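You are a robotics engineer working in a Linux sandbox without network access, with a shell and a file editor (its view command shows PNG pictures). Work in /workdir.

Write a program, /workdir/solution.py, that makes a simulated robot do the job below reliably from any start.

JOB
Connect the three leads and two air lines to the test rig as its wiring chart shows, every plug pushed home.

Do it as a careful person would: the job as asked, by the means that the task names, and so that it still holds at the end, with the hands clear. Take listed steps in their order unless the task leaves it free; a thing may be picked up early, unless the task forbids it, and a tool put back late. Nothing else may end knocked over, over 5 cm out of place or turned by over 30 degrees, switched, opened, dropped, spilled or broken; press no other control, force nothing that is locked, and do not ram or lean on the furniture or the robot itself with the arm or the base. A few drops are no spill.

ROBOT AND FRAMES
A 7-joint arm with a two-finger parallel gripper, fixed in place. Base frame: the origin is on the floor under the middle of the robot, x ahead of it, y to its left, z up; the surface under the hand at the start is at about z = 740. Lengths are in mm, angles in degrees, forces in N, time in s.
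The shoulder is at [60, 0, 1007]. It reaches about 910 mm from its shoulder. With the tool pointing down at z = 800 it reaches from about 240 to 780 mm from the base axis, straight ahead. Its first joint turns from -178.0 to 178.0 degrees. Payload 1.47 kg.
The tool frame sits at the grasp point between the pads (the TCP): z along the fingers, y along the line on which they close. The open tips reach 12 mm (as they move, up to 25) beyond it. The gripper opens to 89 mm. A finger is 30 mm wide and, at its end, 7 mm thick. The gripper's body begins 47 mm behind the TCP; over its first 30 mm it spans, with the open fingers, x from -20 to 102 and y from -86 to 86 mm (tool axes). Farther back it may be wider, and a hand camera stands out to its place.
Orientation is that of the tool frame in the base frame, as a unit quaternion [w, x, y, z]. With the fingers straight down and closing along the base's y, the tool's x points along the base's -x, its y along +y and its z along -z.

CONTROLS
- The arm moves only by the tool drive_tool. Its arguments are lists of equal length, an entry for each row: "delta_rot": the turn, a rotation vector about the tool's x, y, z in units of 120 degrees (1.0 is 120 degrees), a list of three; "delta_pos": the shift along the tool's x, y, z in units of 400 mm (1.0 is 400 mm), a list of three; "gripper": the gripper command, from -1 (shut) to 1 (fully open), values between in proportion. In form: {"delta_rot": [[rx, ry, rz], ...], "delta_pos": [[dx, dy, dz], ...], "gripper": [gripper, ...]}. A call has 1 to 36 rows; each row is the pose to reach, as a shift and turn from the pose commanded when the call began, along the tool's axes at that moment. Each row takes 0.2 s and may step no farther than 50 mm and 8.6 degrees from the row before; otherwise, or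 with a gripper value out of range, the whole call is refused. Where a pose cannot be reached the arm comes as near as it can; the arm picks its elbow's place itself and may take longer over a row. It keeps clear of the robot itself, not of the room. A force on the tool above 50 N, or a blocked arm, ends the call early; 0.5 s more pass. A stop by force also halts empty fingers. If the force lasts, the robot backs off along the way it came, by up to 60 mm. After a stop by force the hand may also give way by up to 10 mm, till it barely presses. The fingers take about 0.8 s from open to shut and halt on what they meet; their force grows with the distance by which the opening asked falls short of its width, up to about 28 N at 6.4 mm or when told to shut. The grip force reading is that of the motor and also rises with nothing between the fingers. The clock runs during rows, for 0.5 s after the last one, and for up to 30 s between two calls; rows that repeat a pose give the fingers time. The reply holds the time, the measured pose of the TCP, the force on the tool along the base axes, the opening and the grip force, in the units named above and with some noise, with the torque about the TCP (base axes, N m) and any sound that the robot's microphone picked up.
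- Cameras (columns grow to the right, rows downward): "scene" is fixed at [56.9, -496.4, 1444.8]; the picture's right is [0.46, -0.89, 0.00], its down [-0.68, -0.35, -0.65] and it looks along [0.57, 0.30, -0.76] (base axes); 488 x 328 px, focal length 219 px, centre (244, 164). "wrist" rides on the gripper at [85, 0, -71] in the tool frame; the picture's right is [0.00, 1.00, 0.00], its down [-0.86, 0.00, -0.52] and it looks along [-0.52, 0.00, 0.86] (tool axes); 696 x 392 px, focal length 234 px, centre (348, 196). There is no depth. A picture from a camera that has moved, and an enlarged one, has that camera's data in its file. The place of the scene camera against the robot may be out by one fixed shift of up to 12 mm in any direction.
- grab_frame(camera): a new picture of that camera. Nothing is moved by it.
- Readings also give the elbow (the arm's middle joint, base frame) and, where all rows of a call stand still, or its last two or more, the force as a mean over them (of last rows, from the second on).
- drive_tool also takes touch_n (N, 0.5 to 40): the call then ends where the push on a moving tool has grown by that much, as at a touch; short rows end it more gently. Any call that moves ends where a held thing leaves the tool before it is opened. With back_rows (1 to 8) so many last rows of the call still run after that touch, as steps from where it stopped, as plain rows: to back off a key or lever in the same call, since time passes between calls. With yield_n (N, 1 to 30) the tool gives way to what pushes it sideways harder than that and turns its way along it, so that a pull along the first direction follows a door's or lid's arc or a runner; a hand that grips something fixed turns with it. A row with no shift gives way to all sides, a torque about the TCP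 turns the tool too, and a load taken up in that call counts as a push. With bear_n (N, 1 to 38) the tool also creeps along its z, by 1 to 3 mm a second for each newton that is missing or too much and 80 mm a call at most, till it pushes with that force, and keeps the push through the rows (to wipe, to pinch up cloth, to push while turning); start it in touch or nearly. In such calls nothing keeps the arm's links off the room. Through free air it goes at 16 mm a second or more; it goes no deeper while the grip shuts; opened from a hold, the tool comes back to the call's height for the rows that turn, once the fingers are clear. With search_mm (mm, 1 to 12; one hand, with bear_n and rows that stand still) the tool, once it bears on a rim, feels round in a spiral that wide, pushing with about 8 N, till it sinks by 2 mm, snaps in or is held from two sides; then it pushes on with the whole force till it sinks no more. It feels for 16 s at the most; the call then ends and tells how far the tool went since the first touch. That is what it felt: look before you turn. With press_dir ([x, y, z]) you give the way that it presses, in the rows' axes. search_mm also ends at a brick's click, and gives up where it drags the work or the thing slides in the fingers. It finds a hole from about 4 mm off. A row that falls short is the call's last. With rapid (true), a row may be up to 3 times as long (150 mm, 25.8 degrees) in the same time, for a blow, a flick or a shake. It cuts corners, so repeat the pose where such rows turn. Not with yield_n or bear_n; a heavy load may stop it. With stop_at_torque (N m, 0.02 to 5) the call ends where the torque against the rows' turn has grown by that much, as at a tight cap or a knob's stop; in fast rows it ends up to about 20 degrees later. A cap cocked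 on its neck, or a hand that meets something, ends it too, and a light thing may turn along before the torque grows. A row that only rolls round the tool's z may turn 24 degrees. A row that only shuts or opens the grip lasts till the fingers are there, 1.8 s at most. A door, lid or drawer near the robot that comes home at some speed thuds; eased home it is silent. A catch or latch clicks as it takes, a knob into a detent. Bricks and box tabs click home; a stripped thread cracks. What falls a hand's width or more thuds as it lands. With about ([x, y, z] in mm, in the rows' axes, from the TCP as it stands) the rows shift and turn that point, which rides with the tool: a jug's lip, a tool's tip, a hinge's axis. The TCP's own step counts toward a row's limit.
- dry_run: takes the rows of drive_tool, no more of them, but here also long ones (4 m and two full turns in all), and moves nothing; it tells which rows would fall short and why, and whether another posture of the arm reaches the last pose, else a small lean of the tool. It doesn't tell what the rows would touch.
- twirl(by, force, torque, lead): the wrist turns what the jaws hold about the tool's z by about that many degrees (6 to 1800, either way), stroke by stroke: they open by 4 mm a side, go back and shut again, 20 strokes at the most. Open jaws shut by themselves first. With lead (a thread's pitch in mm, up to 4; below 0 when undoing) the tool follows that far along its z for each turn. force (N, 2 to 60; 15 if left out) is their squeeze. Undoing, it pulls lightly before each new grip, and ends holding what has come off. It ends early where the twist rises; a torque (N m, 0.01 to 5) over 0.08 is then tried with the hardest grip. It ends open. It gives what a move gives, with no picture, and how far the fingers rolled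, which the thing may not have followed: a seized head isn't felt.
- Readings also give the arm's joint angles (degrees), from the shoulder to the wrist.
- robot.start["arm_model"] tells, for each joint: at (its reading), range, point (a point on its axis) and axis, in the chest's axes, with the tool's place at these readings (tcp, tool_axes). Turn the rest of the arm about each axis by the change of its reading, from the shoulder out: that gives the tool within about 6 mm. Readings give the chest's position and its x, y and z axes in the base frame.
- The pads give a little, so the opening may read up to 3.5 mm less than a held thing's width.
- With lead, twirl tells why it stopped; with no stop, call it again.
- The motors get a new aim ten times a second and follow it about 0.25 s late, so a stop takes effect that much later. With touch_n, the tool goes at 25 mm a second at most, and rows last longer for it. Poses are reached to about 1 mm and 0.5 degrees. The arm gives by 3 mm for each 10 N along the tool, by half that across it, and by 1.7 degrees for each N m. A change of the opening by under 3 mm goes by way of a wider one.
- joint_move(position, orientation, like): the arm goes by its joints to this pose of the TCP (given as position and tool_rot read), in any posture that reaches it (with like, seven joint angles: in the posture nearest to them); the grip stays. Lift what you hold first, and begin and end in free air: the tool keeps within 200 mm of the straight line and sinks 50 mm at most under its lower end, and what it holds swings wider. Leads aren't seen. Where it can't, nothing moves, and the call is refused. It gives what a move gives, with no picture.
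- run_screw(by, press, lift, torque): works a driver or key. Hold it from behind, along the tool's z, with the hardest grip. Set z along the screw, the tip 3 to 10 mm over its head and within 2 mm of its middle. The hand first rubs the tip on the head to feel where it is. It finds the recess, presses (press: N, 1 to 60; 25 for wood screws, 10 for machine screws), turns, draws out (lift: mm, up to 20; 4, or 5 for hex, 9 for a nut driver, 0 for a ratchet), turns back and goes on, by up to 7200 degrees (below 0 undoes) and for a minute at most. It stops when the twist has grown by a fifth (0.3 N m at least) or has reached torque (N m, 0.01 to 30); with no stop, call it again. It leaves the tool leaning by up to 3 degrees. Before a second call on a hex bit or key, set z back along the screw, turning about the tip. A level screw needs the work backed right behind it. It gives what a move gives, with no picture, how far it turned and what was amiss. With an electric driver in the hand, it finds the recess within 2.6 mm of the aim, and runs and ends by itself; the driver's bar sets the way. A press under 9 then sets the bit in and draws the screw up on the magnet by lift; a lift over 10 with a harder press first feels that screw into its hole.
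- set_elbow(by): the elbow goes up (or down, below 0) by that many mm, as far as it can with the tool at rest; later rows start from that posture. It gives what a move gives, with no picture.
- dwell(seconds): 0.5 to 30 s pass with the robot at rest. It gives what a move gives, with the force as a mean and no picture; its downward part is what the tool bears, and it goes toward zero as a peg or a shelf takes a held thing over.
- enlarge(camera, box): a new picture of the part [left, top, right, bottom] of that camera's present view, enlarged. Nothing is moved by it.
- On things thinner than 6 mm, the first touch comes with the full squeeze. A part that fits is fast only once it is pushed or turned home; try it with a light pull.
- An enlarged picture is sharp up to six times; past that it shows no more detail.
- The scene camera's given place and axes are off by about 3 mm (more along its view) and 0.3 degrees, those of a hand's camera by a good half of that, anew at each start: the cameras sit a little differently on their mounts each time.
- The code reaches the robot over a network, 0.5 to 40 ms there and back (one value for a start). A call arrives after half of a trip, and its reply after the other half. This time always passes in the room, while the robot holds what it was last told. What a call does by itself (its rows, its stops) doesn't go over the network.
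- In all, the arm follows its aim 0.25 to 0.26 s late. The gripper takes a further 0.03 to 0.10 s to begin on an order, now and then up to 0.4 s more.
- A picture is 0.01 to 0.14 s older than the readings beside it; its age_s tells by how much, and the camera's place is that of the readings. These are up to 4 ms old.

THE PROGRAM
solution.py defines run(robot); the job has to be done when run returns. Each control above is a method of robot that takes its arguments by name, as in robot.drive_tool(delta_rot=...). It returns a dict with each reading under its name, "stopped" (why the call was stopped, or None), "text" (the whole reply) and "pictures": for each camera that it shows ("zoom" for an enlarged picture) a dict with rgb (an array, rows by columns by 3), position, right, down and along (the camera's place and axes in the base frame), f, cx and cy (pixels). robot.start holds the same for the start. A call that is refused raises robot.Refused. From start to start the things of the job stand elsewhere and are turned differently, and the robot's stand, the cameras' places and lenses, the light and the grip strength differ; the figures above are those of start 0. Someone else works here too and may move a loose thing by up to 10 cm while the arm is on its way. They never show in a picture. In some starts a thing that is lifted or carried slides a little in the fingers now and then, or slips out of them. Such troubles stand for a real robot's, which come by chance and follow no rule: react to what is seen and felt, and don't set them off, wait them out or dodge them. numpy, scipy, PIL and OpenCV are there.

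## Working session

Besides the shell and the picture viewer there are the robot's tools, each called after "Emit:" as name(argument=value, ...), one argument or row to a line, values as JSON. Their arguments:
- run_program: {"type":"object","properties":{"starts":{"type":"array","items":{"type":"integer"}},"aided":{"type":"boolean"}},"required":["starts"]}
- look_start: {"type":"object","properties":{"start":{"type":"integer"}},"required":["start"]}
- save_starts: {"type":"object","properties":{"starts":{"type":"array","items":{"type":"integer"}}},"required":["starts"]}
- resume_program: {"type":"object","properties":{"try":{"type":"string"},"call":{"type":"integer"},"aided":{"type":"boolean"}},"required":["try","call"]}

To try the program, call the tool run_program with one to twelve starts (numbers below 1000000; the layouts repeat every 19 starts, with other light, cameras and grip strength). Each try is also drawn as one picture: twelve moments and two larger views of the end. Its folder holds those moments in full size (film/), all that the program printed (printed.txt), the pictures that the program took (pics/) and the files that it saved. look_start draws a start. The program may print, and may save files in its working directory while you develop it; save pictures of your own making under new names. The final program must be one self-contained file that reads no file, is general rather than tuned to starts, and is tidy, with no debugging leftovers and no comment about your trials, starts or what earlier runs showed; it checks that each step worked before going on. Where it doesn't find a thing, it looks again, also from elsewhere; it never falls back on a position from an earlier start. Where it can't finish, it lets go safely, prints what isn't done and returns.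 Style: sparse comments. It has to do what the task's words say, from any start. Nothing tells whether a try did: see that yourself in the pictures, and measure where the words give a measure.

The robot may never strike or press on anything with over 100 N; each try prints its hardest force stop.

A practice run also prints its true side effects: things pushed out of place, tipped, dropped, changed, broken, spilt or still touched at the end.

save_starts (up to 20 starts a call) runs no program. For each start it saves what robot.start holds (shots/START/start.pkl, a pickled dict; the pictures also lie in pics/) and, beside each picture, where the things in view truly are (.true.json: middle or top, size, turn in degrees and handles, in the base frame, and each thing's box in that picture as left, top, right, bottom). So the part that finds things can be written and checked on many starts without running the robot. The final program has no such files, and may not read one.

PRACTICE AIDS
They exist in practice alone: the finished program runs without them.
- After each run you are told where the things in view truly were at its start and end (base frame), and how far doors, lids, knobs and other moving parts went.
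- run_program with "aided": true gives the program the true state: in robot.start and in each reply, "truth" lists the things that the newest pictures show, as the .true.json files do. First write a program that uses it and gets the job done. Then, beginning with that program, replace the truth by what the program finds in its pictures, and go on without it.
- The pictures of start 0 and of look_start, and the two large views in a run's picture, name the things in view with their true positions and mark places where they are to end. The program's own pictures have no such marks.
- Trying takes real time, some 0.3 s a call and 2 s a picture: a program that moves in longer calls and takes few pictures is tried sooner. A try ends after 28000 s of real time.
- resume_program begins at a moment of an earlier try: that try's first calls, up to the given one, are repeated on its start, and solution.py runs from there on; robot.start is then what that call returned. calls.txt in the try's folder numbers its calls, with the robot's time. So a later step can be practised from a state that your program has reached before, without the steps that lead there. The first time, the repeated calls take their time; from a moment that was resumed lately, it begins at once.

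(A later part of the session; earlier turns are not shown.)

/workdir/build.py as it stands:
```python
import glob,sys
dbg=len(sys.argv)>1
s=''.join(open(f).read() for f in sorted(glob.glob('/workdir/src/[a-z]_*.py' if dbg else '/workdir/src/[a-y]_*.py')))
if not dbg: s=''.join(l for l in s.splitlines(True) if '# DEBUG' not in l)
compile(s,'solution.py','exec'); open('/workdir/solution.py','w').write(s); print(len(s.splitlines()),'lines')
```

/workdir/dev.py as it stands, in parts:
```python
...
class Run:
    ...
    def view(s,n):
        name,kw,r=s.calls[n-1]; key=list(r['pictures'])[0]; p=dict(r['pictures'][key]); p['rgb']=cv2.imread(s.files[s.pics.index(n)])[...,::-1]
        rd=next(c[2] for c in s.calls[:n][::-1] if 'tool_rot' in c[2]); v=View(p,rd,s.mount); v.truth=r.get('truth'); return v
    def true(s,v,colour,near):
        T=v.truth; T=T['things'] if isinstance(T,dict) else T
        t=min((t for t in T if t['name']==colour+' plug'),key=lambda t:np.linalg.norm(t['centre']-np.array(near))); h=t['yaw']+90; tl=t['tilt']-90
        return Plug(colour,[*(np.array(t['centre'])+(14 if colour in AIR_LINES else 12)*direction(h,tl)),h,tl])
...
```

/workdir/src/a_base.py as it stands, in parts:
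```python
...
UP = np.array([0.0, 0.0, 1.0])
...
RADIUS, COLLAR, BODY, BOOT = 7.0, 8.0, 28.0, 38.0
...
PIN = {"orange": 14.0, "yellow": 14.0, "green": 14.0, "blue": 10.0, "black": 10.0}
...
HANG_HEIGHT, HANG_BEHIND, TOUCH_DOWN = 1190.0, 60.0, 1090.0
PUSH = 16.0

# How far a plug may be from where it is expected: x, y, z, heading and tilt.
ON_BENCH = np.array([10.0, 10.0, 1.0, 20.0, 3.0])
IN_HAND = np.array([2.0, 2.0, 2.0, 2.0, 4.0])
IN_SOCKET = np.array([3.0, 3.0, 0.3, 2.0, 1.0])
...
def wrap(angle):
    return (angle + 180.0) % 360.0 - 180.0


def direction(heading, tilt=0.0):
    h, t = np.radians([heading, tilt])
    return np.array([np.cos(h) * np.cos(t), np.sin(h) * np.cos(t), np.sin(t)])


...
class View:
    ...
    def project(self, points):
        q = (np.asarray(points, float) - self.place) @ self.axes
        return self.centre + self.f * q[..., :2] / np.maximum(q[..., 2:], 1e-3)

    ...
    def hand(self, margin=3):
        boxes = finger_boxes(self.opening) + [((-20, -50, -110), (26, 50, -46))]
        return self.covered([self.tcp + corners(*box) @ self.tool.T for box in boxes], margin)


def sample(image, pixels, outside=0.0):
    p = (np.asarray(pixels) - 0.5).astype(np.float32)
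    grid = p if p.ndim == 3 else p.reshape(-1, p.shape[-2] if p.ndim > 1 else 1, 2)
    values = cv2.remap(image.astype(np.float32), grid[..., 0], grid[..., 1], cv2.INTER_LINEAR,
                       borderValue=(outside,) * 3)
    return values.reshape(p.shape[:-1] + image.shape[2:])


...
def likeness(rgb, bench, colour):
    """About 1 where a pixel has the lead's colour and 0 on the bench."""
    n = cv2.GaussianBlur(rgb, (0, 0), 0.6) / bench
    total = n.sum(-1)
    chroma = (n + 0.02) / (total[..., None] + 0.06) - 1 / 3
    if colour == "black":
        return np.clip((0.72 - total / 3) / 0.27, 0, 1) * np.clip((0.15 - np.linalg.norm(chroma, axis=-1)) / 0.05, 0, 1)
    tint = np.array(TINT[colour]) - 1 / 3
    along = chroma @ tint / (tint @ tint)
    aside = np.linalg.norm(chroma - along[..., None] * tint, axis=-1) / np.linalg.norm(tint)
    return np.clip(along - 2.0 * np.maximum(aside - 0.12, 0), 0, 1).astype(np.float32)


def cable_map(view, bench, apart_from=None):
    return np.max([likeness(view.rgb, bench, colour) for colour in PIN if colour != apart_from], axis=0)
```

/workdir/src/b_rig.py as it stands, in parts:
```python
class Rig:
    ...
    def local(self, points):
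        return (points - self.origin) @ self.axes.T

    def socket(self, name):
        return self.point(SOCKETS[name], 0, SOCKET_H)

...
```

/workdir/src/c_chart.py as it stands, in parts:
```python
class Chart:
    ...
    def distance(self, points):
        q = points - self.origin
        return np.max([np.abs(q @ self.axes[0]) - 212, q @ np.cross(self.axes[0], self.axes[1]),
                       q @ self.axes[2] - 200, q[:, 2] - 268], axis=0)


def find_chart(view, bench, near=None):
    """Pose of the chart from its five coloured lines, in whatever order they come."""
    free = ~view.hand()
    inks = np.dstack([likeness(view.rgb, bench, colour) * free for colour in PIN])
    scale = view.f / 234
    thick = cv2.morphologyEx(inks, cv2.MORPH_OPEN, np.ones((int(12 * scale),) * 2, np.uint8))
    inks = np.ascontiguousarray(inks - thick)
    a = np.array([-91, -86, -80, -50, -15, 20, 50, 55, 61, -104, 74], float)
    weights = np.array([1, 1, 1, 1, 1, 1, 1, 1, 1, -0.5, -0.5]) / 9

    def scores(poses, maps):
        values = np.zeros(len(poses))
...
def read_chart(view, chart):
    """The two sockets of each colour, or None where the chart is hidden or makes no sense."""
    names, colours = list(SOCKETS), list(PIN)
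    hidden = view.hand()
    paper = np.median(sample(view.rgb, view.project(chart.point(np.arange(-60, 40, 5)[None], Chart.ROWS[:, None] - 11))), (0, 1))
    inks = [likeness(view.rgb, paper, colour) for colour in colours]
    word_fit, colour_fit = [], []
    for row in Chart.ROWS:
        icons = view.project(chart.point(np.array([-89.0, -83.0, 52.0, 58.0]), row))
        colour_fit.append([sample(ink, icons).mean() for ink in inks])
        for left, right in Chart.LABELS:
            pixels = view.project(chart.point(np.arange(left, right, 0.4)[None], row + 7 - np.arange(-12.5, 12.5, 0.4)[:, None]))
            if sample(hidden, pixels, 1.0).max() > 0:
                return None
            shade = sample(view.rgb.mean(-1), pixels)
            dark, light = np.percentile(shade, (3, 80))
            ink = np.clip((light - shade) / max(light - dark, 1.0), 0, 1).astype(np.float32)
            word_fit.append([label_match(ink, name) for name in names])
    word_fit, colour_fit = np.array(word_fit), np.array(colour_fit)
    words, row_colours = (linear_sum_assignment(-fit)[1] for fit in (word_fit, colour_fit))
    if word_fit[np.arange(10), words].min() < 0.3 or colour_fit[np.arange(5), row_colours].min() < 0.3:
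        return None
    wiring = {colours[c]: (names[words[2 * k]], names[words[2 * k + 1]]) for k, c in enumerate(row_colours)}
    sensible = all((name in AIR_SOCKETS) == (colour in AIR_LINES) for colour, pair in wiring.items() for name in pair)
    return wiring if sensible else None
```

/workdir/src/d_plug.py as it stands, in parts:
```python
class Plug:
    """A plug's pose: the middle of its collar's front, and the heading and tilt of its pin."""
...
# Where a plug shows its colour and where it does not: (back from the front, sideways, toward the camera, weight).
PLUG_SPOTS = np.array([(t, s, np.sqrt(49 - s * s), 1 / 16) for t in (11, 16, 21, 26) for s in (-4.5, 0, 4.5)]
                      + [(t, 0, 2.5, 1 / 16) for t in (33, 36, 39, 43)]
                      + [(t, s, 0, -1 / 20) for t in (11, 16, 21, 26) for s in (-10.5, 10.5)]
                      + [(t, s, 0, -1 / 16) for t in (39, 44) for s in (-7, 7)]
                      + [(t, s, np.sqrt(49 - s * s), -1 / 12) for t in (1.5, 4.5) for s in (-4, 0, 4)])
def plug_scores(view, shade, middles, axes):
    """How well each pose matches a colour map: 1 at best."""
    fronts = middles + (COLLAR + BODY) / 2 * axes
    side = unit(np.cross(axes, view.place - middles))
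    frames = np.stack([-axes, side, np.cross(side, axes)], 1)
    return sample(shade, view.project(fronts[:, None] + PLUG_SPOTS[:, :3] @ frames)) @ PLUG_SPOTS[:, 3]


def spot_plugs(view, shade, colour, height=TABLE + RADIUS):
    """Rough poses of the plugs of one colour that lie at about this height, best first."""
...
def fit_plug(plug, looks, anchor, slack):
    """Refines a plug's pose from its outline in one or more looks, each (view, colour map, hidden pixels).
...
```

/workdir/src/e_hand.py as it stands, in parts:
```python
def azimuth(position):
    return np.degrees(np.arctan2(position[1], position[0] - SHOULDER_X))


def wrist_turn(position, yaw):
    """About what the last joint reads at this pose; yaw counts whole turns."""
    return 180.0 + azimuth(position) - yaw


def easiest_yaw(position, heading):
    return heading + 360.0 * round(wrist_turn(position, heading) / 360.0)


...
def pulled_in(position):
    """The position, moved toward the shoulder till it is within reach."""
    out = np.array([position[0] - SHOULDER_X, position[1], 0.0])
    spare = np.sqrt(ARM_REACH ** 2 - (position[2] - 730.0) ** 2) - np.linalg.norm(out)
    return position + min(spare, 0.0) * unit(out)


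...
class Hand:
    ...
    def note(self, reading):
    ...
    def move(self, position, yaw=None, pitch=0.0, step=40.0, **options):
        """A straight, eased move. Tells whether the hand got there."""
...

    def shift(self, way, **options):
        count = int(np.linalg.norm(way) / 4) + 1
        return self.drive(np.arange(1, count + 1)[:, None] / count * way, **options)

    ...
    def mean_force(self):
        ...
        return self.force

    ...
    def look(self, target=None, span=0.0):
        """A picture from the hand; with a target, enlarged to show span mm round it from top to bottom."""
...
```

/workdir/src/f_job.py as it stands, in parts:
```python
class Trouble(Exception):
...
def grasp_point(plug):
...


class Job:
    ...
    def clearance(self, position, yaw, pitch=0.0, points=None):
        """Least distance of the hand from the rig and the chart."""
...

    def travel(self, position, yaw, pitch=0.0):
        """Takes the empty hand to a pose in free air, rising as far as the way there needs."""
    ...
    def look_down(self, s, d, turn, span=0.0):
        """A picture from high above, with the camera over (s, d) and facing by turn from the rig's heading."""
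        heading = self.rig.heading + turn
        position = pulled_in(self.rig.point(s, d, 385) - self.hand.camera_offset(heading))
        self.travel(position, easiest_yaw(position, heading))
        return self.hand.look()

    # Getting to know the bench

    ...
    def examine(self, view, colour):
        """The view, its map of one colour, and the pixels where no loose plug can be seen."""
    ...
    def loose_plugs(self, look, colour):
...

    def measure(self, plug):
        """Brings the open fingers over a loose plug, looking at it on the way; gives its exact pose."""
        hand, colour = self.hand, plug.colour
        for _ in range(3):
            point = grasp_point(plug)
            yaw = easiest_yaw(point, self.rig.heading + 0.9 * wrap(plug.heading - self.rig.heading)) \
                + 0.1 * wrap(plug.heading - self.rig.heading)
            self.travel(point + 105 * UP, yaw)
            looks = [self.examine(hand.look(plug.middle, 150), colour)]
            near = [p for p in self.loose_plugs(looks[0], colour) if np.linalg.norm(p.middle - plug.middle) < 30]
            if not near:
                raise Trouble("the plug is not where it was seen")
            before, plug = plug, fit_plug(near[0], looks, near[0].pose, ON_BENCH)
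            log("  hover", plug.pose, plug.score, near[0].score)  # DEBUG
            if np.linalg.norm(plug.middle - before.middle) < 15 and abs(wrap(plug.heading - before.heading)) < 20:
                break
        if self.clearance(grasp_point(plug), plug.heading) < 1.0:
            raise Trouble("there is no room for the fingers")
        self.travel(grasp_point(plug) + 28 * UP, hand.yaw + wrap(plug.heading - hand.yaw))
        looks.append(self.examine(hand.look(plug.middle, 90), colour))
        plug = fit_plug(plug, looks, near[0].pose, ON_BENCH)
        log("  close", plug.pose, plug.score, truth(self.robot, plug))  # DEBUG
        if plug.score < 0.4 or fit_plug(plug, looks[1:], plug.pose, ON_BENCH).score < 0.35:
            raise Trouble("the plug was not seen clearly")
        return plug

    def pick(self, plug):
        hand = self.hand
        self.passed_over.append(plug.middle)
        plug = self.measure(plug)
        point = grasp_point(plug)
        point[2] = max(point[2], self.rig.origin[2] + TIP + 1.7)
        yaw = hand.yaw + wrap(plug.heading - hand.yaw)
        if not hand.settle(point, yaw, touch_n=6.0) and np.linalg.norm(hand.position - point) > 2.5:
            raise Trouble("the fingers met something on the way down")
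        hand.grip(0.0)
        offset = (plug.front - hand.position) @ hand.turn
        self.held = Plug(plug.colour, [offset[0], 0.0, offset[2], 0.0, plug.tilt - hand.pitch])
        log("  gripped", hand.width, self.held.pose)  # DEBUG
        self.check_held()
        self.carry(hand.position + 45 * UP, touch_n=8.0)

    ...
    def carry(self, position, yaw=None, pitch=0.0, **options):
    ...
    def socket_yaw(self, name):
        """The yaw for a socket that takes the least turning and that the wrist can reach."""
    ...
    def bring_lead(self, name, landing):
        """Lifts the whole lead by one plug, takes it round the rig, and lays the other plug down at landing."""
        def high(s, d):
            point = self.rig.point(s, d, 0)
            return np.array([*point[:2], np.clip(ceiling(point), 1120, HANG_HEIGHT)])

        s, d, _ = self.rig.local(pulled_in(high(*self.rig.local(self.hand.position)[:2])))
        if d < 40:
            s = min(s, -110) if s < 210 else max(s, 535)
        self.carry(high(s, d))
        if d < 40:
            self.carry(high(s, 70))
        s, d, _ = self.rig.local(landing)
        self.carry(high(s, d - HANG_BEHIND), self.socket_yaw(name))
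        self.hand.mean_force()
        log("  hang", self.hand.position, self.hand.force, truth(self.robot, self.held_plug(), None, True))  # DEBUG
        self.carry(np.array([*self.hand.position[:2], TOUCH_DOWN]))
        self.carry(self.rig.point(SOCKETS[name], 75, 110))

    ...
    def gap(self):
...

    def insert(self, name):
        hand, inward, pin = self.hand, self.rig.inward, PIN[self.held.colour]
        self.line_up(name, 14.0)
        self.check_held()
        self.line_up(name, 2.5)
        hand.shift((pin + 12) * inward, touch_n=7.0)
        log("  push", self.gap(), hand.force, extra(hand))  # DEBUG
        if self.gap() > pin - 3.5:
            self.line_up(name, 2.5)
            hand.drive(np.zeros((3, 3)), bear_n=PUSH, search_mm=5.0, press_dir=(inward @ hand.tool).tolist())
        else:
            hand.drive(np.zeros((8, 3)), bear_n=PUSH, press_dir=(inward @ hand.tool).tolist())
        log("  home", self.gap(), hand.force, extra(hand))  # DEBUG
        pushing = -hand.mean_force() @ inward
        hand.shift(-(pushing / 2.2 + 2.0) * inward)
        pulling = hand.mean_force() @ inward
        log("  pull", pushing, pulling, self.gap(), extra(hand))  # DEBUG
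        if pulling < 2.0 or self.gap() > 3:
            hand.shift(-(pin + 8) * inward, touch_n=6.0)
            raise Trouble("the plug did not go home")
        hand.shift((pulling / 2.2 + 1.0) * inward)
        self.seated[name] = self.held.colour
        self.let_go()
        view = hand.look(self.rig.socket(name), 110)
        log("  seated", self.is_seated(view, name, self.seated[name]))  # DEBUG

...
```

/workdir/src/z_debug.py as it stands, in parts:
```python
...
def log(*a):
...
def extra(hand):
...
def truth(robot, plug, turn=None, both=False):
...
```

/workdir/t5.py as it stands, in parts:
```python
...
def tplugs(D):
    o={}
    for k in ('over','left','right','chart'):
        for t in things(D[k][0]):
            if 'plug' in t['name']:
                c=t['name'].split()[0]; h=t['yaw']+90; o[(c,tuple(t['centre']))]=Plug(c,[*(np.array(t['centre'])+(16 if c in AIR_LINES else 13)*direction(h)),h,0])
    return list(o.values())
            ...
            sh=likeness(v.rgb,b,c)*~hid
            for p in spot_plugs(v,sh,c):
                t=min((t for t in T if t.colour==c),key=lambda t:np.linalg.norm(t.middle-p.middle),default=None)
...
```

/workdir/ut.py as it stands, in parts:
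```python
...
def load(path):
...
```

View /workdir/v/a.png

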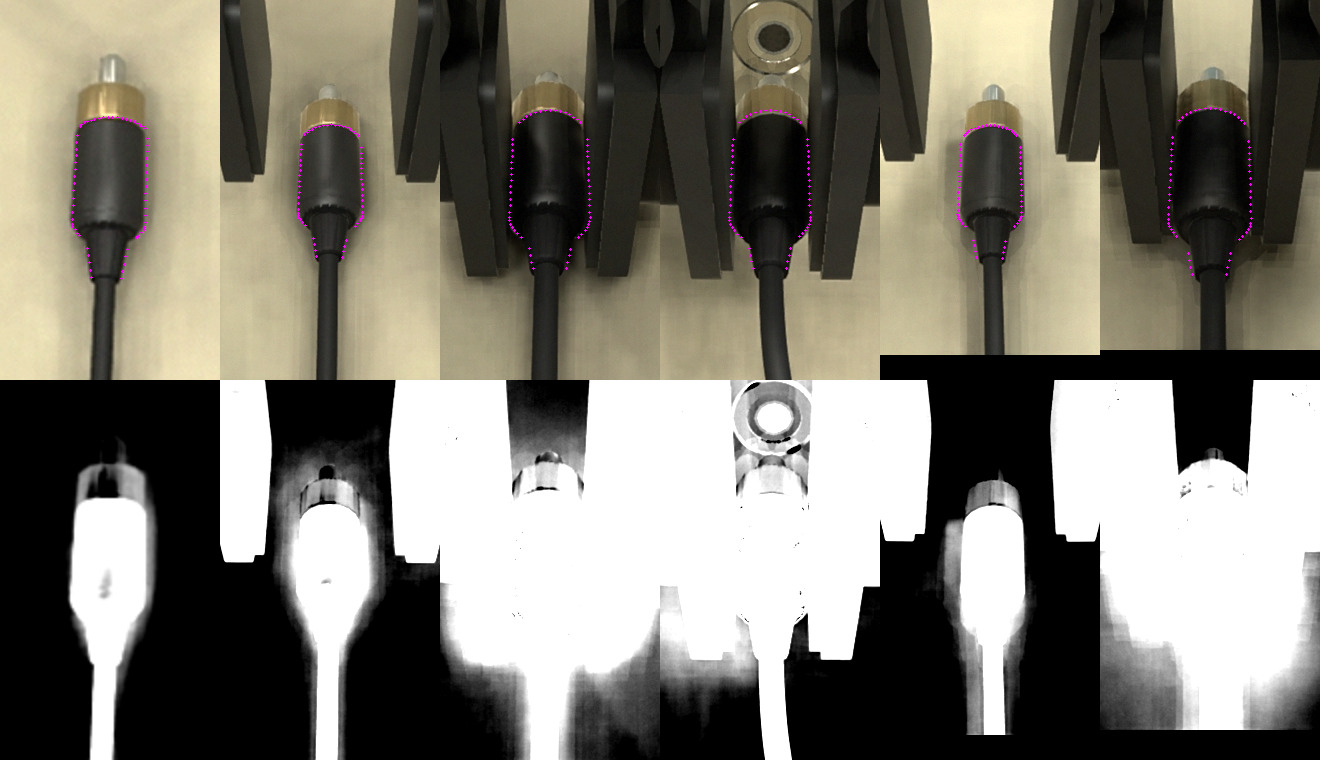

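```bash
cd /workdir; python - <<'E'
s=open('src/a_base.py').read()
a=s.index('    if colour == "black":'); b=s.index('    tint = np.array')
s=s[:a]+'''    if colour == "black":
        warmth = np.clip(np.log((n[..., 0] + 0.04) / (n[..., 2] + 0.04)), 0, 1)
        dark = np.maximum((-np.log(total / 3 + 0.01) - warmth - 0.35) / 0.55, 0)
        return (dark * np.clip((0.15 - np.linalg.norm(chroma, axis=-1)) / 0.05, 0, 1)).astype(np.float32)
'''+s[b:]
s=s.replace("    return np.max([likeness(view.rgb, bench, colour) for colour in PIN if colour != apart_from], axis=0)","    return np.max([likeness(view.rgb, bench, colour) for colour in PIN if colour != apart_from], axis=0).clip(0, 1)")
s=s.replace("ON_BENCH = np.array([10.0, 10.0, 1.0, 20.0, 3.0])","ON_BENCH = np.array([10.0, 10.0, 1.0, 20.0, 3.0])\nFLAT = np.array([10.0, 10.0, 0.01, 20.0, 0.01])")
open('src/a_base.py','w').write(s)
s=open('src/c_chart.py').read()
s=s.replace("likeness(view.rgb, bench, colour) * free for colour in PIN])","likeness(view.rgb, bench, colour) * free for colour in PIN]).clip(0, 1)")
s=s.replace("inks = [likeness(view.rgb, paper, colour) for","inks = [likeness(view.rgb, paper, colour).clip(0, 1) for")
open('src/c_chart.py','w').write(s)
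s=open('src/d_plug.py').read()
s=s.replace("return sample(shade, view.project(fronts[:, None] + PLUG_SPOTS[:, :3] @ frames)) @ PLUG_SPOTS[:, 3]","values = sample(shade, view.project(fronts[:, None] + PLUG_SPOTS[:, :3] @ frames))\n    return values @ PLUG_SPOTS[:, 3] / np.maximum(values[:, :12].mean(1), 1)")
s=s.replace("for t in (11, 16, 21, 26) for s in (-4.5","for t in (11, 15, 20, 25) for s in (-4.5").replace("for t in (11, 16, 21, 26) for s in (-10.5","for t in (11, 15, 20, 25) for s in (-10.5").replace("(33, 36, 39, 43)","(31, 34, 38, 42)").replace("for t in (39, 44)","for t in (38, 43)")
open('src/d_plug.py','w').write(s)
E
sed -i 's/(16 if c in AIR_LINES else 13)/(14 if c in AIR_LINES else 12)/; s/for p in spot_plugs(v,sh,c):/for p in [p for p in spot_plugs(v,sh,c) if unit(v.place-p.middle)[2]>0.55]:/' t5.py; python t5.py | sed 's/ MISS[^;]*;//g'
cat > t7.py <<'E'
from dev import *
R=Run('010_start0')
for n,c,near in ((306,'black',(357,-433,747)),(309,'black',(357,-433,747)),(315,'black',(357,-433,747)),(326,'black',(420,-275,776)),(350,'black',(333,-523,747)),(356,'black',(333,-523,747))):
    v=R.view(n); t=R.true(v,c,near); sh=likeness(v.rgb,R.bench,c)
    p=fit_plug(Plug(c,t.pose+[1,1,0,2,0]),[(v,sh,np.zeros(sh.shape,bool))],t.pose,FLAT); print(n,p.pose-t.pose,p.score,[(q.pose-t.pose,q.score) for q in spot_plugs(v,sh*~v.hand(2),c)])
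E
python t7.py
```

```text
0 0.7 10  FALSE left black [510. 605.] 0.54; FALSE left black [602. 606.] 0.50;
1 0.7 10  HEAD left black [ 364. -295.] -174 0.98; HEAD left black [ 408. -325.] -174 0.96;
2 0.7 10  FALSE right black [479. 143.] 0.48;
3 0.7 10  HEAD left black [ 360. -211.] 159 1.13; FALSE right black [437. 182.] 0.84;
4 0.7 10 
5 0.8 10  HEAD left black [ 458. -373.] -173 1.05; HEAD left black [ 500. -408.] -173 1.00; FALSE right yellow [532. 264.] 0.65;
6 0.7 10  HEAD left black [ 364. -302.] 161 0.90; FALSE left black [532. 608.] 0.49; FALSE left black [606. 608.] 0.48; HEAD right black [ 368. -319.] 161 1.11;
7 0.7 10 
8 0.7 10  HEAD left green [342. 215.] 142 0.56; HEAD left black [ 420. -254.] 162 1.13; HEAD left black [ 374. -284.] 154 1.12; FALSE left black [ 412. -226.] 0.93;
9 0.8 10  FALSE right yellow [564. 216.] 0.52; FALSE right yellow [582. 251.] 0.50; FALSE right black [533. 106.] 0.60;
10 0.6 10  HEAD left black [ 340. -224.] 157 1.17;
11 0.8 10  HEAD left black [ 360. -292.] 169 0.96; FALSE right black [ 359. -302.] 1.09;
12 0.7 10  FALSE left black [750. 428.] 1.30; FALSE left black [725. 410.] 1.25; HEAD right yellow [425. 220.] 167 0.52; FALSE right black [426. 200.] 0.53;
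13 0.8 10  HEAD left black [ 494. -397.] 168 0.68;
14 0.7 10  HEAD left black [ 473. -320.] -160 1.09; HEAD right yellow [458. 245.] -167 0.64;
15 0.7 10  FALSE left orange [610. 112.] 0.57; FALSE left black [650. 600.] 0.49;
16 0.7 10  HEAD left black [ 432. -295.] 157 1.00; FALSE left black [ 426. -258.] 0.94; HEAD left black [ 382. -313.] 157 0.91; FALSE left black [ 502. -386.] 0.49;
17 0.7 10  HEAD right black [ 389. -346.] 159 1.15;
18 0.7 10 
[[  0.66   0.     0.64]
 [  3.12   2.     0.81]
 [  8.56 159.     1.12]]
306 [-0.6   0.25 -0.    0.84  0.  ] 1.0 [(array([-114.45,   75.87,    0.  ,   18.  ,    0.  ]), np.float64(1.3011256039245536)), (array([ 52.99, -21.44,   0.  ,  -6.  ,   0.  ]), np.float64(1.2671489124258344)), (array([2.82, 3.82, 0.  , 2.  , 0.  ]), np.float64(1.2279351683469)), (array([71.01, 44.8 ,  0.  , 98.  ,  0.  ]), np.float64(1.17792575682397)), (array([133.73,  18.68,   0.  , 282.  ,   0.  ]), np.float64(1.1370131190880264)), (array([-140.07,   21.55,    0.  ,  178.  ,    0.  ]), np.float64(0.9507099206296047)), (array([-142.15,   -2.55,    0.  ,  170.  ,    0.  ]), np.float64(0.907317834057888)), (array([-105.53,  -34.74,    0.  ,  250.  ,    0.  ]), np.float64(0.8399233846517943))]
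309 [-0.35  0.36 -0.    0.5   0.  ] 1.0 [(array([ 46.32, -21.68,   0.  ,   2.  ,   0.  ]), np.float64(1.4669501955643884)), (array([ 29.05, -82.76,   0.  , 202.  ,   0.  ]), np.float64(1.2725167468190193)), (array([4.32, 5.32, 0.  , 2.  , 0.  ]), np.float64(1.136334651200256)), (array([-37.63, -46.94,   0.  , 154.  ,   0.  ]), np.float64(1.1289822973551267))]
315 [-0.71  0.43 -0.    0.42 -0.  ] 0.9206349206349206 [(array([ 11.69,  12.9 ,   0.  , -15.  ,   0.  ]), np.float64(1.6136275626292143)), (array([-28.1 , -63.66,   0.  , 185.  ,   0.  ]), np.float64(1.4852764131959983)), (array([ 48.03, -18.8 ,   0.  ,   1.  ,   0.  ]), np.float64(1.4828799416897174)), (array([ 13.14, -79.06,   0.  , 177.  ,   0.  ]), np.float64(1.1870019901218878)), (array([-34.42,  -7.89,   0.  ,  81.  ,   0.  ]), np.float64(1.1116762745833328))]
326 [-0.81 -0.64 -0.   -0.58  0.  ] 0.8412698412698413 [(array([-35.95,  -8.76, -29.76, 184.  ,   1.  ]), np.float64(1.661892946064472)), (array([ 43.77,  14.04, -29.76,  32.  ,   1.  ]), np.float64(1.3814841126467052)), (array([ 91.33,  91.01, -29.76,   8.  ,   1.  ]), np.float64(1.3759924247860909)), (array([  3.61,  90.95, -29.76, 152.  ,   1.  ]), np.float64(1.3469580817185862)), (array([ 25.63, -18.27, -29.76,  80.  ,   1.  ]), np.float64(1.2047902040183545)), (array([ 16.12, -88.4 , -29.76, 264.  ,   1.  ]), np.float64(1.1809200164861977)), (array([ 30.15, 104.47, -29.76, 104.  ,   1.  ]), np.float64(1.179012158437253)), (array([ 15.39,  25.18, -29.76,  64.  ,   1.  ]), np.float64(1.0645898054010936)), (array([ 47.05,  18.5 , -29.76, 136.  ,   1.  ]), np.float64(0.6725272552110255)), (array([-22.5 ,  30.59, -29.76, 120.  ,   1.  ]), np.float64(0.6646929424173625))]
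350 [-0.64  0.07 -0.   -0.03 -0.  ] 1.0 [(array([  5.6,  -2.2,   0. , 372. ,   0. ]), np.float64(1.2911101555801785)), (array([  4.1 ,  59.04,   0.  , 156.  ,   0.  ]), np.float64(1.0842128496359567))]
356 [-0.23  0.18 -0.    0.51  0.  ] 0.8709677419354839 [(array([  4.16, -14.8 ,   0.  , 364.  ,   0.  ]), np.float64(1.4605154767632484)), (array([-19.21,  64.61,   0.  , 196.  ,   0.  ]), np.float64(1.323887190967798))]
```

```bash
cd /workdir; python - <<'E'
s=open('src/d_plug.py').read()
s=s.replace("values = sample(shade, view.project(fronts[:, None] + PLUG_SPOTS[:, :3] @ frames))\n    return values @ PLUG_SPOTS[:, 3] / np.maximum(values[:, :12].mean(1), 1)","return sample(shade, view.project(fronts[:, None] + PLUG_SPOTS[:, :3] @ frames)).clip(0, 1) @ PLUG_SPOTS[:, 3]")
s=s.replace("[(t, 0, 2.5, 1 / 16) for t in (31, 34, 38, 42)]","[(t, 0, 2.5, 1 / 24) for t in (31, 34, 38, 42, 47, 52)]\n                      + [(t, s, 0, -1 / 20) for t in (-13, -17, -21) for s in (-1.5, 1.5)]")
s+='''

def identify(rough, look):
    """The best fit near a rough pose, trying the plug either way round."""
    fits = []
    for turn, slide in itertools.product((0, 180), (0, -5, 5)):
        front = rough.middle + ((COLLAR + BODY) / 2 + slide) * direction(rough.heading + turn)
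        start = Plug(rough.colour, [*front, rough.heading + turn, 0])
        fits.append(fit_plug(start, [look], start.pose, ON_BENCH))
        if fits[-1].score > 0.9:
            break
    return max(fits, key=lambda plug: plug.score)
'''
open('src/d_plug.py','w').write(s)

s=open('src/f_job.py').read()
a=s.index("    def measure(self"); b=s.index("    def pick(self")
s=s[:a]+'''    def measure(self, plug):
        """Looks at a loose plug from one side and then from over it; gives its exact pose."""
        hand, colour = self.hand, plug.colour
        turn = wrap(plug.heading - self.rig.heading)
        yaw = easiest_yaw(plug.middle, self.rig.heading + 0.9 * turn) + 0.1 * turn
        spots = [pulled_in(grasp_point(plug) + 110 * UP + aside * plug.axes[1]) for aside in (-75, 75)]
        self.travel(max(spots, key=lambda p: min(self.clearance(p, yaw), 40) + self.rig.local(p)[1] / 50
                        - abs(np.linalg.norm(p[:2]) - 520) / 20), yaw)
        looks = [self.examine(hand.look(plug.middle, 140), colour)]
        near = [p for p in self.loose_plugs(looks[0], colour) if np.linalg.norm(p.middle - plug.middle) < 30]
        plug = identify((near + [plug])[0], looks[0])
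        log("  hover", plug.pose, plug.score, [p.score for p in near])  # DEBUG
        if plug.score < 0.45:
            raise Trouble("the plug is not where it was seen")
        point = grasp_point(plug)
        if self.clearance(point, plug.heading) < 1.0:
            raise Trouble("there is no room for the fingers")
        turn = wrap(plug.heading - self.rig.heading)
        yaw = easiest_yaw(plug.middle, self.rig.heading + 0.9 * turn) + 0.1 * turn
        self.travel(point + 100 * UP, yaw)
        if not hand.move(point + 28 * UP, yaw):
            raise Trouble("the plug is out of reach")
        looks.append(self.examine(hand.look(plug.middle, 90), colour))
        anchor = np.array([*plug.front[:2], self.rig.origin[2] + RADIUS, plug.pose[3], 0.0])
        plug = fit_plug(plug, looks, anchor, ON_BENCH)
        log("  close", plug.pose, plug.score, truth(self.robot, plug))  # DEBUG
        if max(plug.front[2], (plug.front - BODY * plug.axis)[2]) < anchor[2] + 1.2:
            plug = fit_plug(plug, looks, anchor, FLAT)
        if fit_plug(plug, looks[1:], plug.pose, FLAT).score < 0.4:
            raise Trouble("the plug was not seen clearly")
        return plug

'''+s[b:]
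a=s.index("        pushing = -hand.mean_force()"); b=s.index("        self.seated[name] = self.held.colour")
s=s[:a]+'''        snapped = snapped or "snap" in hand.reading["text"]
        pulling = self.load(3.0)
        log("  pull", pulling, self.gap(), snapped, extra(hand))  # DEBUG
        if pulling < 1.5 or self.gap() > (4.0 if snapped else 0.5):
            hand.shift(-(pin + 8) * inward, touch_n=8.0)
            raise Trouble("the plug did not go home")
        self.load(-1.0)
'''+s[b:]
s=s.replace('''        if self.gap() > pin - 3.5:
''','''        snapped = "snap" in hand.reading["text"]
        if self.gap() > pin - 4.0:
''')
s=s.replace('''    def insert(self, name):''','''    def load(self, pull):
        """Moves along the socket's axis till the hand pulls on the plug with about this force."""
        for _ in range(4):
            force = self.hand.mean_force() @ self.rig.inward
            if abs(force - pull) < 0.9:
                break
            self.hand.shift(np.clip((force - pull) / STIFFNESS, -2.0 if force > -3 else -8.0, 3.0) * self.rig.inward)
        return self.hand.mean_force() @ self.rig.inward

    def insert(self, name):''')
s=s.replace('''        self.travel(position, easiest_yaw(position, heading))
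        return self.hand.look()''','''        self.travel(position, easiest_yaw(position, heading))
        if self.chart.distance(position[None] - 80 * UP)[0] > 240:
            self.hand.straighten()
        return self.hand.look()''')
s=s.replace("self.carry(high(s, d - HANG_BEHIND), self.socket_yaw(name))","self.carry(high(s, d - HANG_BEHIND), easiest_yaw(self.rig.socket(name), self.rig.heading))")
open('src/f_job.py','w').write(s)
s=open('src/e_hand.py').read()
s=s.replace('''    def shift(self''','''    def straighten(self):
        """Brings the elbow back over the middle, where the joints have most room, leaving the hand where it is."""
        joints = self.reading["joint angles"]
        if abs(joints[2]) > 35:
            like = [azimuth(self.position), 0.0, 0.0, joints[3], 0.0, joints[5], wrist_turn(self.position, self.yaw)]
            try:
                self.note(self.robot.joint_move(position=self.reading["position"], orientation=self.reading["tool_rot"], like=like))
            except self.robot.Refused as refusal:
                print("Posture kept:", refusal)
            log("  straighten", joints, self.reading["joint angles"])  # DEBUG

    def shift(self''')
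open('src/e_hand.py','w').write(s)
s=open('src/a_base.py').read()
s=s.replace("PUSH = 16.0","PUSH, STIFFNESS = 16.0, 2.2")
open('src/a_base.py','w').write(s)
E
python t5.py | sed 's/ MISS[^;]*;//g' | grep -c HEAD;  python t5.py | sed 's/ MISS[^;]*;//g' | grep -o 'FALSE[^;]*;\|HEAD[^;]*;' | tr '\n' ' '; python build.py dbg
```

```text
10
HEAD left black [ 410. -326.] -166 0.78; HEAD left black [ 364. -296.] -174 0.76; FALSE right black [479. 148.] 0.43; FALSE left black [ 356. -181.] 0.49; FALSE right black [432. 188.] 0.64; HEAD left black [ 503. -406.] -165 0.75; HEAD left black [ 458. -373.] -173 0.72; FALSE right yellow [532. 264.] 0.64; HEAD left black [ 365. -304.] 177 0.70; FALSE left black [ 365. -278.] 0.57; HEAD left green [342. 214.] -34 0.55; FALSE left black [ 412. -223.] 0.55; HEAD right yellow [544. 128.] 163 0.67; FALSE right yellow [582. 252.] 0.48; FALSE right yellow [568. 218.] 0.47; FALSE right black [533. 106.] 0.50; HEAD left black [ 362. -292.] 177 0.81; FALSE left black [746. 426.] 0.88; FALSE left black [725. 414.] 0.73; HEAD right yellow [425. 220.] 167 0.51; FALSE right black [428. 198.] 0.44; HEAD left black [ 494. -397.] 168 0.58; HEAD right yellow [458. 245.] -167 0.61; FALSE left orange [610. 112.] 0.57; FALSE left black [650. 600.] 0.43; HEAD left black [ 380. -307.] 173 0.72; FALSE left black [ 426. -258.] 0.69; FALSE left black [ 377. -282.] 0.57; FALSE left black [ 502. -386.] 0.44; 1131 lines
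```

Emit:
run_program(
  starts=[0,1,2],
  aided=true,
)

```text
start 0: the program ran to its end; ended at 659 s after 416 calls; force stops 0; side effects: none; picture: runs/011_start0/film.png
truly, at the start (base frame, mm): green lead middle [329.0, 105.0, 747.0]; green plug middle [350.0, 4.0, 747.0], turned -153.0 degrees; green plug middle [399.0, 29.0, 747.0], turned -153.0 degrees; yellow lead middle [374.0, 238.0, 743.0]; yellow plug middle [327.0, 145.0, 747.0], turned 169.0 degrees; yellow plug middle [381.0, 135.0, 747.0], turned 169.0 degrees; orange lead middle [607.0, 213.0, 743.0]; orange plug middle [583.0, 112.0, 747.0], turned -178.0 degrees; orange plug middle [638.0, 114.0, 747.0], turned -178.0 degrees; black air line middle [338.0, -529.0, 743.0]; black plug middle [359.0, -430.0, 747.0], turned -28.0 degrees; black plug middle [408.0, -455.0, 747.0], turned -27.0 degrees; blue air line middle [550.0, -509.0, 743.0]; blue plug middle [469.0, -446.0, 747.0], turned 37.0 degrees; blue plug middle [513.0, -414.0, 747.0], turned 37.0 degrees
truly, at the end (base frame, mm): green lead middle [334.0, 107.0, 743.0]; green plug middle [352.0, 5.0, 747.0], turned -153.0 degrees; green plug middle [401.0, 30.0, 747.0], turned -153.0 degrees; yellow lead middle [355.0, -14.0, 756.0]; yellow plug middle [446.0, -91.0, 776.0], turned -90.0 degrees; yellow plug middle [446.0, 61.0, 776.0], turned -90.0 degrees; orange lead middle [363.0, -143.0, 751.0]; orange plug middle [439.0, -272.0, 747.0], turned -137.0 degrees; orange plug middle [446.0, -51.0, 776.0], turned -90.0 degrees; black air line middle [349.0, -317.0, 759.0]; black plug middle [444.0, -275.0, 776.0], turned -90.0 degrees; black plug middle [444.0, -364.0, 776.0], turned -90.0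 degrees; blue air line middle [349.0, -276.0, 757.0]; blue plug middle [444.0, -235.0, 776.0], turned -90.0 degrees; blue plug middle [444.0, -324.0, 776.0], turned -90.0 degrees
Trying again: there is no room for the fingers
Trying again: there is no room for the fingers
Trying again: there is no room for the fingers
Trying again: there is no room for the fingers
Not connected: GAUGE, HUB 3, PROBE

start 1: the program ran to its end; ended at 560 s after 304 calls; force stops 0; side effects: none; picture: runs/011_start1/film.png
truly, at the start (base frame, mm): green lead middle [454.0, 346.0, 744.0]; green plug middle [384.0, 270.0, 747.0], turned 153.0 degrees; green plug middle [432.0, 244.0, 747.0], turned 152.0 degrees; yellow lead middle [498.0, 410.0, 743.0]; yellow plug middle [499.0, 306.0, 747.0], turned -164.0 degrees; yellow plug middle [552.0, 322.0, 747.0], turned -164.0 degrees; orange lead middle [606.0, 352.0, 743.0]; orange plug middle [621.0, 249.0, 747.0], turned -156.0 degrees; orange plug middle [672.0, 271.0, 747.0], turned -156.0 degrees; black air line middle [337.0, -395.0, 743.0]; black plug middle [359.0, -296.0, 747.0], turned -28.0 degrees; black plug middle [408.0, -322.0, 747.0], turned -28.0 degrees; blue air line middle [488.0, -373.0, 743.0]; blue plug middle [469.0, -273.0, 747.0], turned -5.0 degrees; blue plug middle [524.0, -278.0, 747.0], turned -5.0 degrees
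truly, at the end (base frame, mm): green lead middle [414.0, 112.0, 753.0]; green plug middle [496.0, 19.0, 776.0], turned -90.0 degrees; green plug middle [495.0, 237.0, 747.0], turned -46.0 degrees; yellow lead middle [455.0, 387.0, 743.0]; yellow plug middle [414.0, 272.0, 747.0], turned 176.0 degrees; yellow plug middle [552.0, 320.0, 747.0], turned -145.0 degrees; orange lead middle [338.0, 7.0, 744.0]; orange plug middle [426.0, -110.0, 747.0], turned -133.0 degrees; orange plug middle [413.0, 107.0, 747.0], turned -83.0 degrees; black air line middle [337.0, -395.0, 743.0]; black plug middle [359.0, -296.0, 747.0], turned -28.0 degrees; black plug middle [408.0, -322.0, 747.0], turned -28.0 degrees; blue air line middle [402.0, -147.0, 749.0]; blue plug middle [494.0, -85.0, 776.0], turned -90.0 degrees; blue plug middle [490.0, -234.0, 747.0], turned -118.0 degrees
Trying again: the plug did not go home
Trying again: there is no room for the fingers
Trying again: there is no room for the fingers
Trying again: there is no room for the fingers
Trying again: there is no room for the fingers
Trying again: there is no room for the fingers
Trying again: there is no room for the fingers
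Trying again: there is no room for the fingers
Not connected: BEAM, GAUGE, HUB 1, HUB 2, PROBE, VALVE B, PUSHER OUT, PUSHER IN

start 2: the program ran to its end; ended at 750 s after 503 calls; force stops 1, the hardest at 77 N; side effects: none; picture: runs/011_start2/film.png
truly, at the start (base frame, mm): green lead middle [409.0, 239.0, 743.0]; green plug middle [423.0, 136.0, 747.0], turned -157.0 degrees; green plug middle [474.0, 157.0, 747.0], turned -157.0 degrees; yellow lead middle [552.0, 377.0, 743.0]; yellow plug middle [502.0, 286.0, 747.0], turned 167.0 degrees; yellow plug middle [556.0, 273.0, 747.0], turned 167.0 degrees; orange lead middle [668.0, 304.0, 743.0]; orange plug middle [636.0, 206.0, 747.0], turned 177.0 degrees; orange plug middle [691.0, 203.0, 747.0], turned 177.0 degrees; black air line middle [397.0, -470.0, 743.0]; black plug middle [363.0, -374.0, 747.0], turned 4.0 degrees; black plug middle [418.0, -370.0, 747.0], turned 4.0 degrees; blue air line middle [624.0, -449.0, 743.0]; blue plug middle [627.0, -347.0, 747.0], turned -17.0 degrees; blue plug middle [679.0, -363.0, 747.0], turned -17.0 degrees
truly, at the end (base frame, mm): green lead middle [401.0, 34.0, 760.0]; green plug middle [496.0, -31.0, 776.0], turned -90.0 degrees; green plug middle [496.0, 102.0, 776.0], turned -90.0 degrees; yellow lead middle [406.0, 80.0, 766.0]; yellow plug middle [494.0, 161.0, 776.0], turned -90.0 degrees; yellow plug middle [496.0, 9.0, 776.0], turned 91.0 degrees; orange lead middle [402.0, -16.0, 758.0]; orange plug middle [496.0, -82.0, 776.0], turned -90.0 degrees; orange plug middle [496.0, 49.0, 776.0], turned -90.0 degrees; black air line middle [401.0, -226.0, 767.0]; black plug middle [493.0, -264.0, 775.0], turned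 92.0 degrees; black plug middle [494.0, -175.0, 776.0], turned -90.0 degrees; blue air line middle [399.0, -176.0, 758.0]; blue plug middle [494.0, -135.0, 776.0], turned -89.0 degrees; blue plug middle [494.0, -224.0, 776.0], turned -90.0 degrees
Trying again: the fingers met something on the way down
Trying again: the lead was held back
All ten plugs are home.
```

```bash
cd /workdir; cat > lg.sh <<'E'
#!/bin/bash
# lg.sh run pattern
grep -E "$2" runs/$1/log.txt | sed -E 's/stopped in row [0-9]+: the force on the tool changed[^)]*/TOUCH/; s/stopped in row [0-9]+: it sank[^)]*/SANK/; s/the tool went since the first touch/went/; s/mean force/mf/; s/; the commanded pose is now the measured one//; s/out of reach, approached as far as the arm can/OOR/; s/ \(1 is at the shoulder\)//; s/ +/ /g' | cut -c1-${3:-200}
E
chmod +x lg.sh; ./lg.sh 011_start2 'plug |close|push|home|pull|socket|!!|TROUBLE|plan'
```

```text
 25 plug yellow [503. 288.5 747. ] -104.00
 27 plan ((53.90 BEAM [192. 114. 2.]) (46.01 HUB 2 [-36. 186. 2.])) -1.00
 32 close [ 499. 273.3 747.5 -103.4 0.6] 1.00 (TRUE [ 0.2 1. -0.4] 0.37 90)
 52 push 3.07 [ 2.6 0.1 -0.9] (TOUCH)
 53 home -1.65 [-17.2 -1.4 8.7] (mf: [-13.27, -0.94, 7.38] heard: snap)
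 61 pull 3.10 -1.63 True (mf: [2.99, 2.52, -3.15])
 68 socket BEAM [ 0.1 -0.8 0. ] [ 0.5 -0.2] 0.89 (TRUE [ 0.3 0.5 -0.1] 0.01 90)
 71 plug yellow [390.5 -31. 747. ] -72.00
 76 close [393.8 -47. 746.6 -75.4 0.1] 1.00 (TRUE [0.3 1.4 0.4] 179.37 90)
 94 push 10.58 [0.4 1.8 0.2] (TOUCH)
 97 home -1.62 [-1. -0.5 0.5] (mf: [-6.59, 0.19, 1.84] went: [6.5, -0.6, 0.7] heard: snap SANK)
103 pull 2.90 -1.52 True (mf: [2.83, -0.38, -1.73])
115 socket HUB 2 [ 0.3 -0.7 -0. ] [ 0. -0.1] 1.00 (TRUE [ 0.3 0.5 -0.1] -179.99 90)
118 plug orange [690.5 207.5 747. ] -96.00
120 plan ((83.90 HUB 1 [300. 114. 2.]) (13.36 PROBE [ 78. 114. 2.])) 1.00
125 close [689.8 189.7 747.1 -93.4 2.1] 0.98 (TRUE [0.5 1.3 0.4] 0.36 90)
146 push 2.82 [ 2.5 1. -0.8] (TOUCH)
147 home -1.63 [-17.3 -0.9 6.9] (mf: [-13.14, -0.76, 6.46] heard: snap)
151 pull 2.60 -1.72 True (mf: [2.65, 1.11, -1.07])
158 socket HUB 1 [ 0.3 -0.7 0.1] [ 0.2 -0.3] 1.00 (TRUE [ 0.3 0.5 -0.1] 1.01 89)
161 plug orange [ 456.5 -172. 747. ] -48.00
166 close [ 466.4 -184.8 747.1 -50.7 0.2] 0.99 (TRUE [ 0.2 0.5 -0.1] -0.26 90)
184 push 3.44 [ 2.2 0.4 -0.7] (TOUCH)
185 home -0.90 [-14.7 0.1 5.2] (mf: [-12.88, 0.05, 5.27] heard: snap)
191 pull 3.30 -0.88 True (mf: [2.81, 1.41, -0.43])
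198 socket PROBE [-0. -0.6 0. ] [ 0.5 -0.1] 1.00 (TRUE [ 0.4 0.5 -0.1] 0.01 90)
201 plug green [417.5 147.5 747. ] -64.00
203 plan ((29.51 GAUGE [294. 126. 2.]) (60.50 HUB 3 [-42. 132. 2.])) -1.00
208 close [427.9 122.9 746.1 -66.4 1.2] 0.85 (TRUE [-0.1 2.1 1.1] -0.59 90)
209 TROUBLE the fingers met something on the way down (TOUCH)
224 plug green [417.5 147.5 747. ] -64.00
226 plan ((44.51 GAUGE [294. 126. 2.]) (34.63 HUB 3 [ -6. 180. 2.])) 0
231 close [427.6 123.8 746.9 -66.8 -0.9] 0.81 (TRUE [ 0.1 1.2 -0. ] -0.22 90)
239 !! drive_tool (417.00 144.10 876.30) (5.80 -9.70 15.50 143.60 5.50 44.30 -97.00) (heard: thud stopped in row 8: the force on the tool passed its limit at 77 N (the readings are from after the stop
239 TROUBLE the lead was held back (heard: thud stops so far: 1, the hardest at 77 N stopped in row 8: the force on the tool passed its limit at 77 N (the readings are from after the stop))
247 plug green [315.5 116. 747. ] -96.00
249 plan ((28.12 GAUGE [294. 120. 2.]) (60.50 HUB 3 [-42. 132. 2.])) -1.00
254 close [311.5 96.8 746.7 -98.9 0. ] 0.94 (TRUE [0.6 1.4 0.3] -0.09 90)
274 push 3.17 [ 2.2 0. -0.3] (stops so far: 1, the hardest at 77 N TOUCH)
275 home -1.57 [-14.8 2.4 6. ] (mf: [-12.75, 2.5, 5.44] heard: snap stops so far: 1, the hardest at 77 N)
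284 pull 3.80 -1.55 True (mf: [3.57, 0.65, -2.61] stops so far: 1, the hardest at 77 N)
293 socket HUB 3 [ 0.4 -0.4 0. ] [-0.2 0. ] 1.00 (TRUE [ 0.3 0.5 -0.1] 0.01 90)
297 plug green [377. 170. 747.] 72.00
302 close [381.3 188. 746.2 74.6 -0.5] 0.97 (TRUE [-0.1 0.5 0.7] -0.56 90)
317 push 12.93 [-0.6 0.9 0. ] (stops so far: 1, the hardest at 77 N TOUCH)
321 home 0.52 [-0.3 0.4 -0.6] (mf: [-6.5, 1.1, 1.68] went: [6.4, -0.5, 0.7] heard: snap stops so far: 1, the hardest at 77 N SANK)
325 pull 2.00 0.48 True (mf: [2.56, 1.06, -1.33] stops so far: 1, the hardest at 77 N)
337 socket GAUGE [-0.2 -0.2 0. ] [0.1 0. ] 1.00 (TRUE [ 0.3 0.5 -0.1] 0.01 89)
340 plug blue [ 626. -350.5 747. ] 72.00
342 plan ((73.70 VALVE A [450. 114. 2.]) (9.54 PUSHER OUT [270. 114. 2.])) 1.00
347 close [ 630.9 -333.7 746.8 72.7 -0.9] 1.00 (TRUE [ 0.3 0.1 -0.1] 0.28 90)
363 push 5.55 [ 2.6 -1. -1.4] (stops so far: 1, the hardest at 77 N TOUCH)
364 home 0.47 [-15. 3.8 7.5] (mf: [-12.51, 2.86, 6.88] heard: snap stops so far: 1, the hardest at 77 N)
370 pull 2.70 0.57 True (mf: [3.14, 1.71, -1.53] stops so far: 1, the hardest at 77 N)
377 socket VALVE A [ 0.3 -0.5 -0. ] [0.6 0.1] 1.00 (TRUE [ 0.4 0.5 -0.1] 1.01 90)
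380 plug blue [ 510.5 -352. 747. ] -48.00
385 close [ 524.3 -365.9 746.6 -44.6 -1.9] 1.00 (TRUE [-0.3 1.1 -0. ] -0.37 90)
400 push 2.69 [ 4.9 -0.4 -2.7] (stops so far: 1, the hardest at 77 N TOUCH)
401 home -0.83 [-15.9 -0.1 7. ] (mf: [-13.34, 0.38, 5.61] heard: snap stops so far: 1, the hardest at 77 N)
405 pull 2.30 -0.67 True (mf: [3.2, -1.14, -1.76] stops so far: 1, the hardest at 77 N)
412 socket PUSHER OUT [ 0.2 -0.3 -0.1] [-0.3 0.1] 1.00 (TRUE [ 0.4 0.5 -0.1] 0.01 90)
416 plug black [ 419. -374.5 747. ] 96.00
419 plan ((53.90 VALVE B [528. 114. 2.]) (43.96 PUSHER IN [258. 114. 2.])) -1.00
424 close [ 416.6 -356.6 746.2 93.7 -2. ] 1.00 (TRUE [0.5 0.6 0.3] 0.26 90)
444 push 5.06 [ 1.6 -1.1 -0.8] (stops so far: 1, the hardest at 77 N TOUCH)
445 home 0.27 [-15.7 1.8 7.5] (mf: [-12.71, 1.78, 6.64] heard: snap stops so far: 1, the hardest at 77 N)
451 pull 2.30 0.24 True (mf: [2.53, 0.8, -0.83] stops so far: 1, the hardest at 77 N)
463 socket VALVE B [ 0.3 -0.5 -0.1] [ 0.3 -0. ] 0.94 (TRUE [ 0.4 0.5 -0.1] 0.01 90)
466 plug black [ 426.5 -373. 747. ] -64.00
471 close [ 433.4 -390.3 748.3 -64.9 1.8] 1.00 (TRUE [0.5 0.6 0.1] -178.12 94)
487 push 4.10 [ 2.3 0.9 -2.1] (stops so far: 1, the hardest at 77 N TOUCH)
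488 home -0.20 [-15.9 4.9 5. ] (mf: [-13.01, 3.86, 4.43] heard: snap stops so far: 1, the hardest at 77 N)
492 pull 2.30 -0.06 True (mf: [2.67, 0.72, -2.92] stops so far: 1, the hardest at 77 N)
499 socket PUSHER IN [-0.4 -1. -2. ] [ 0.5 -0. ] 0.92 (TRUE [-0.6 0.5 -1.1] -177.99 92)
```

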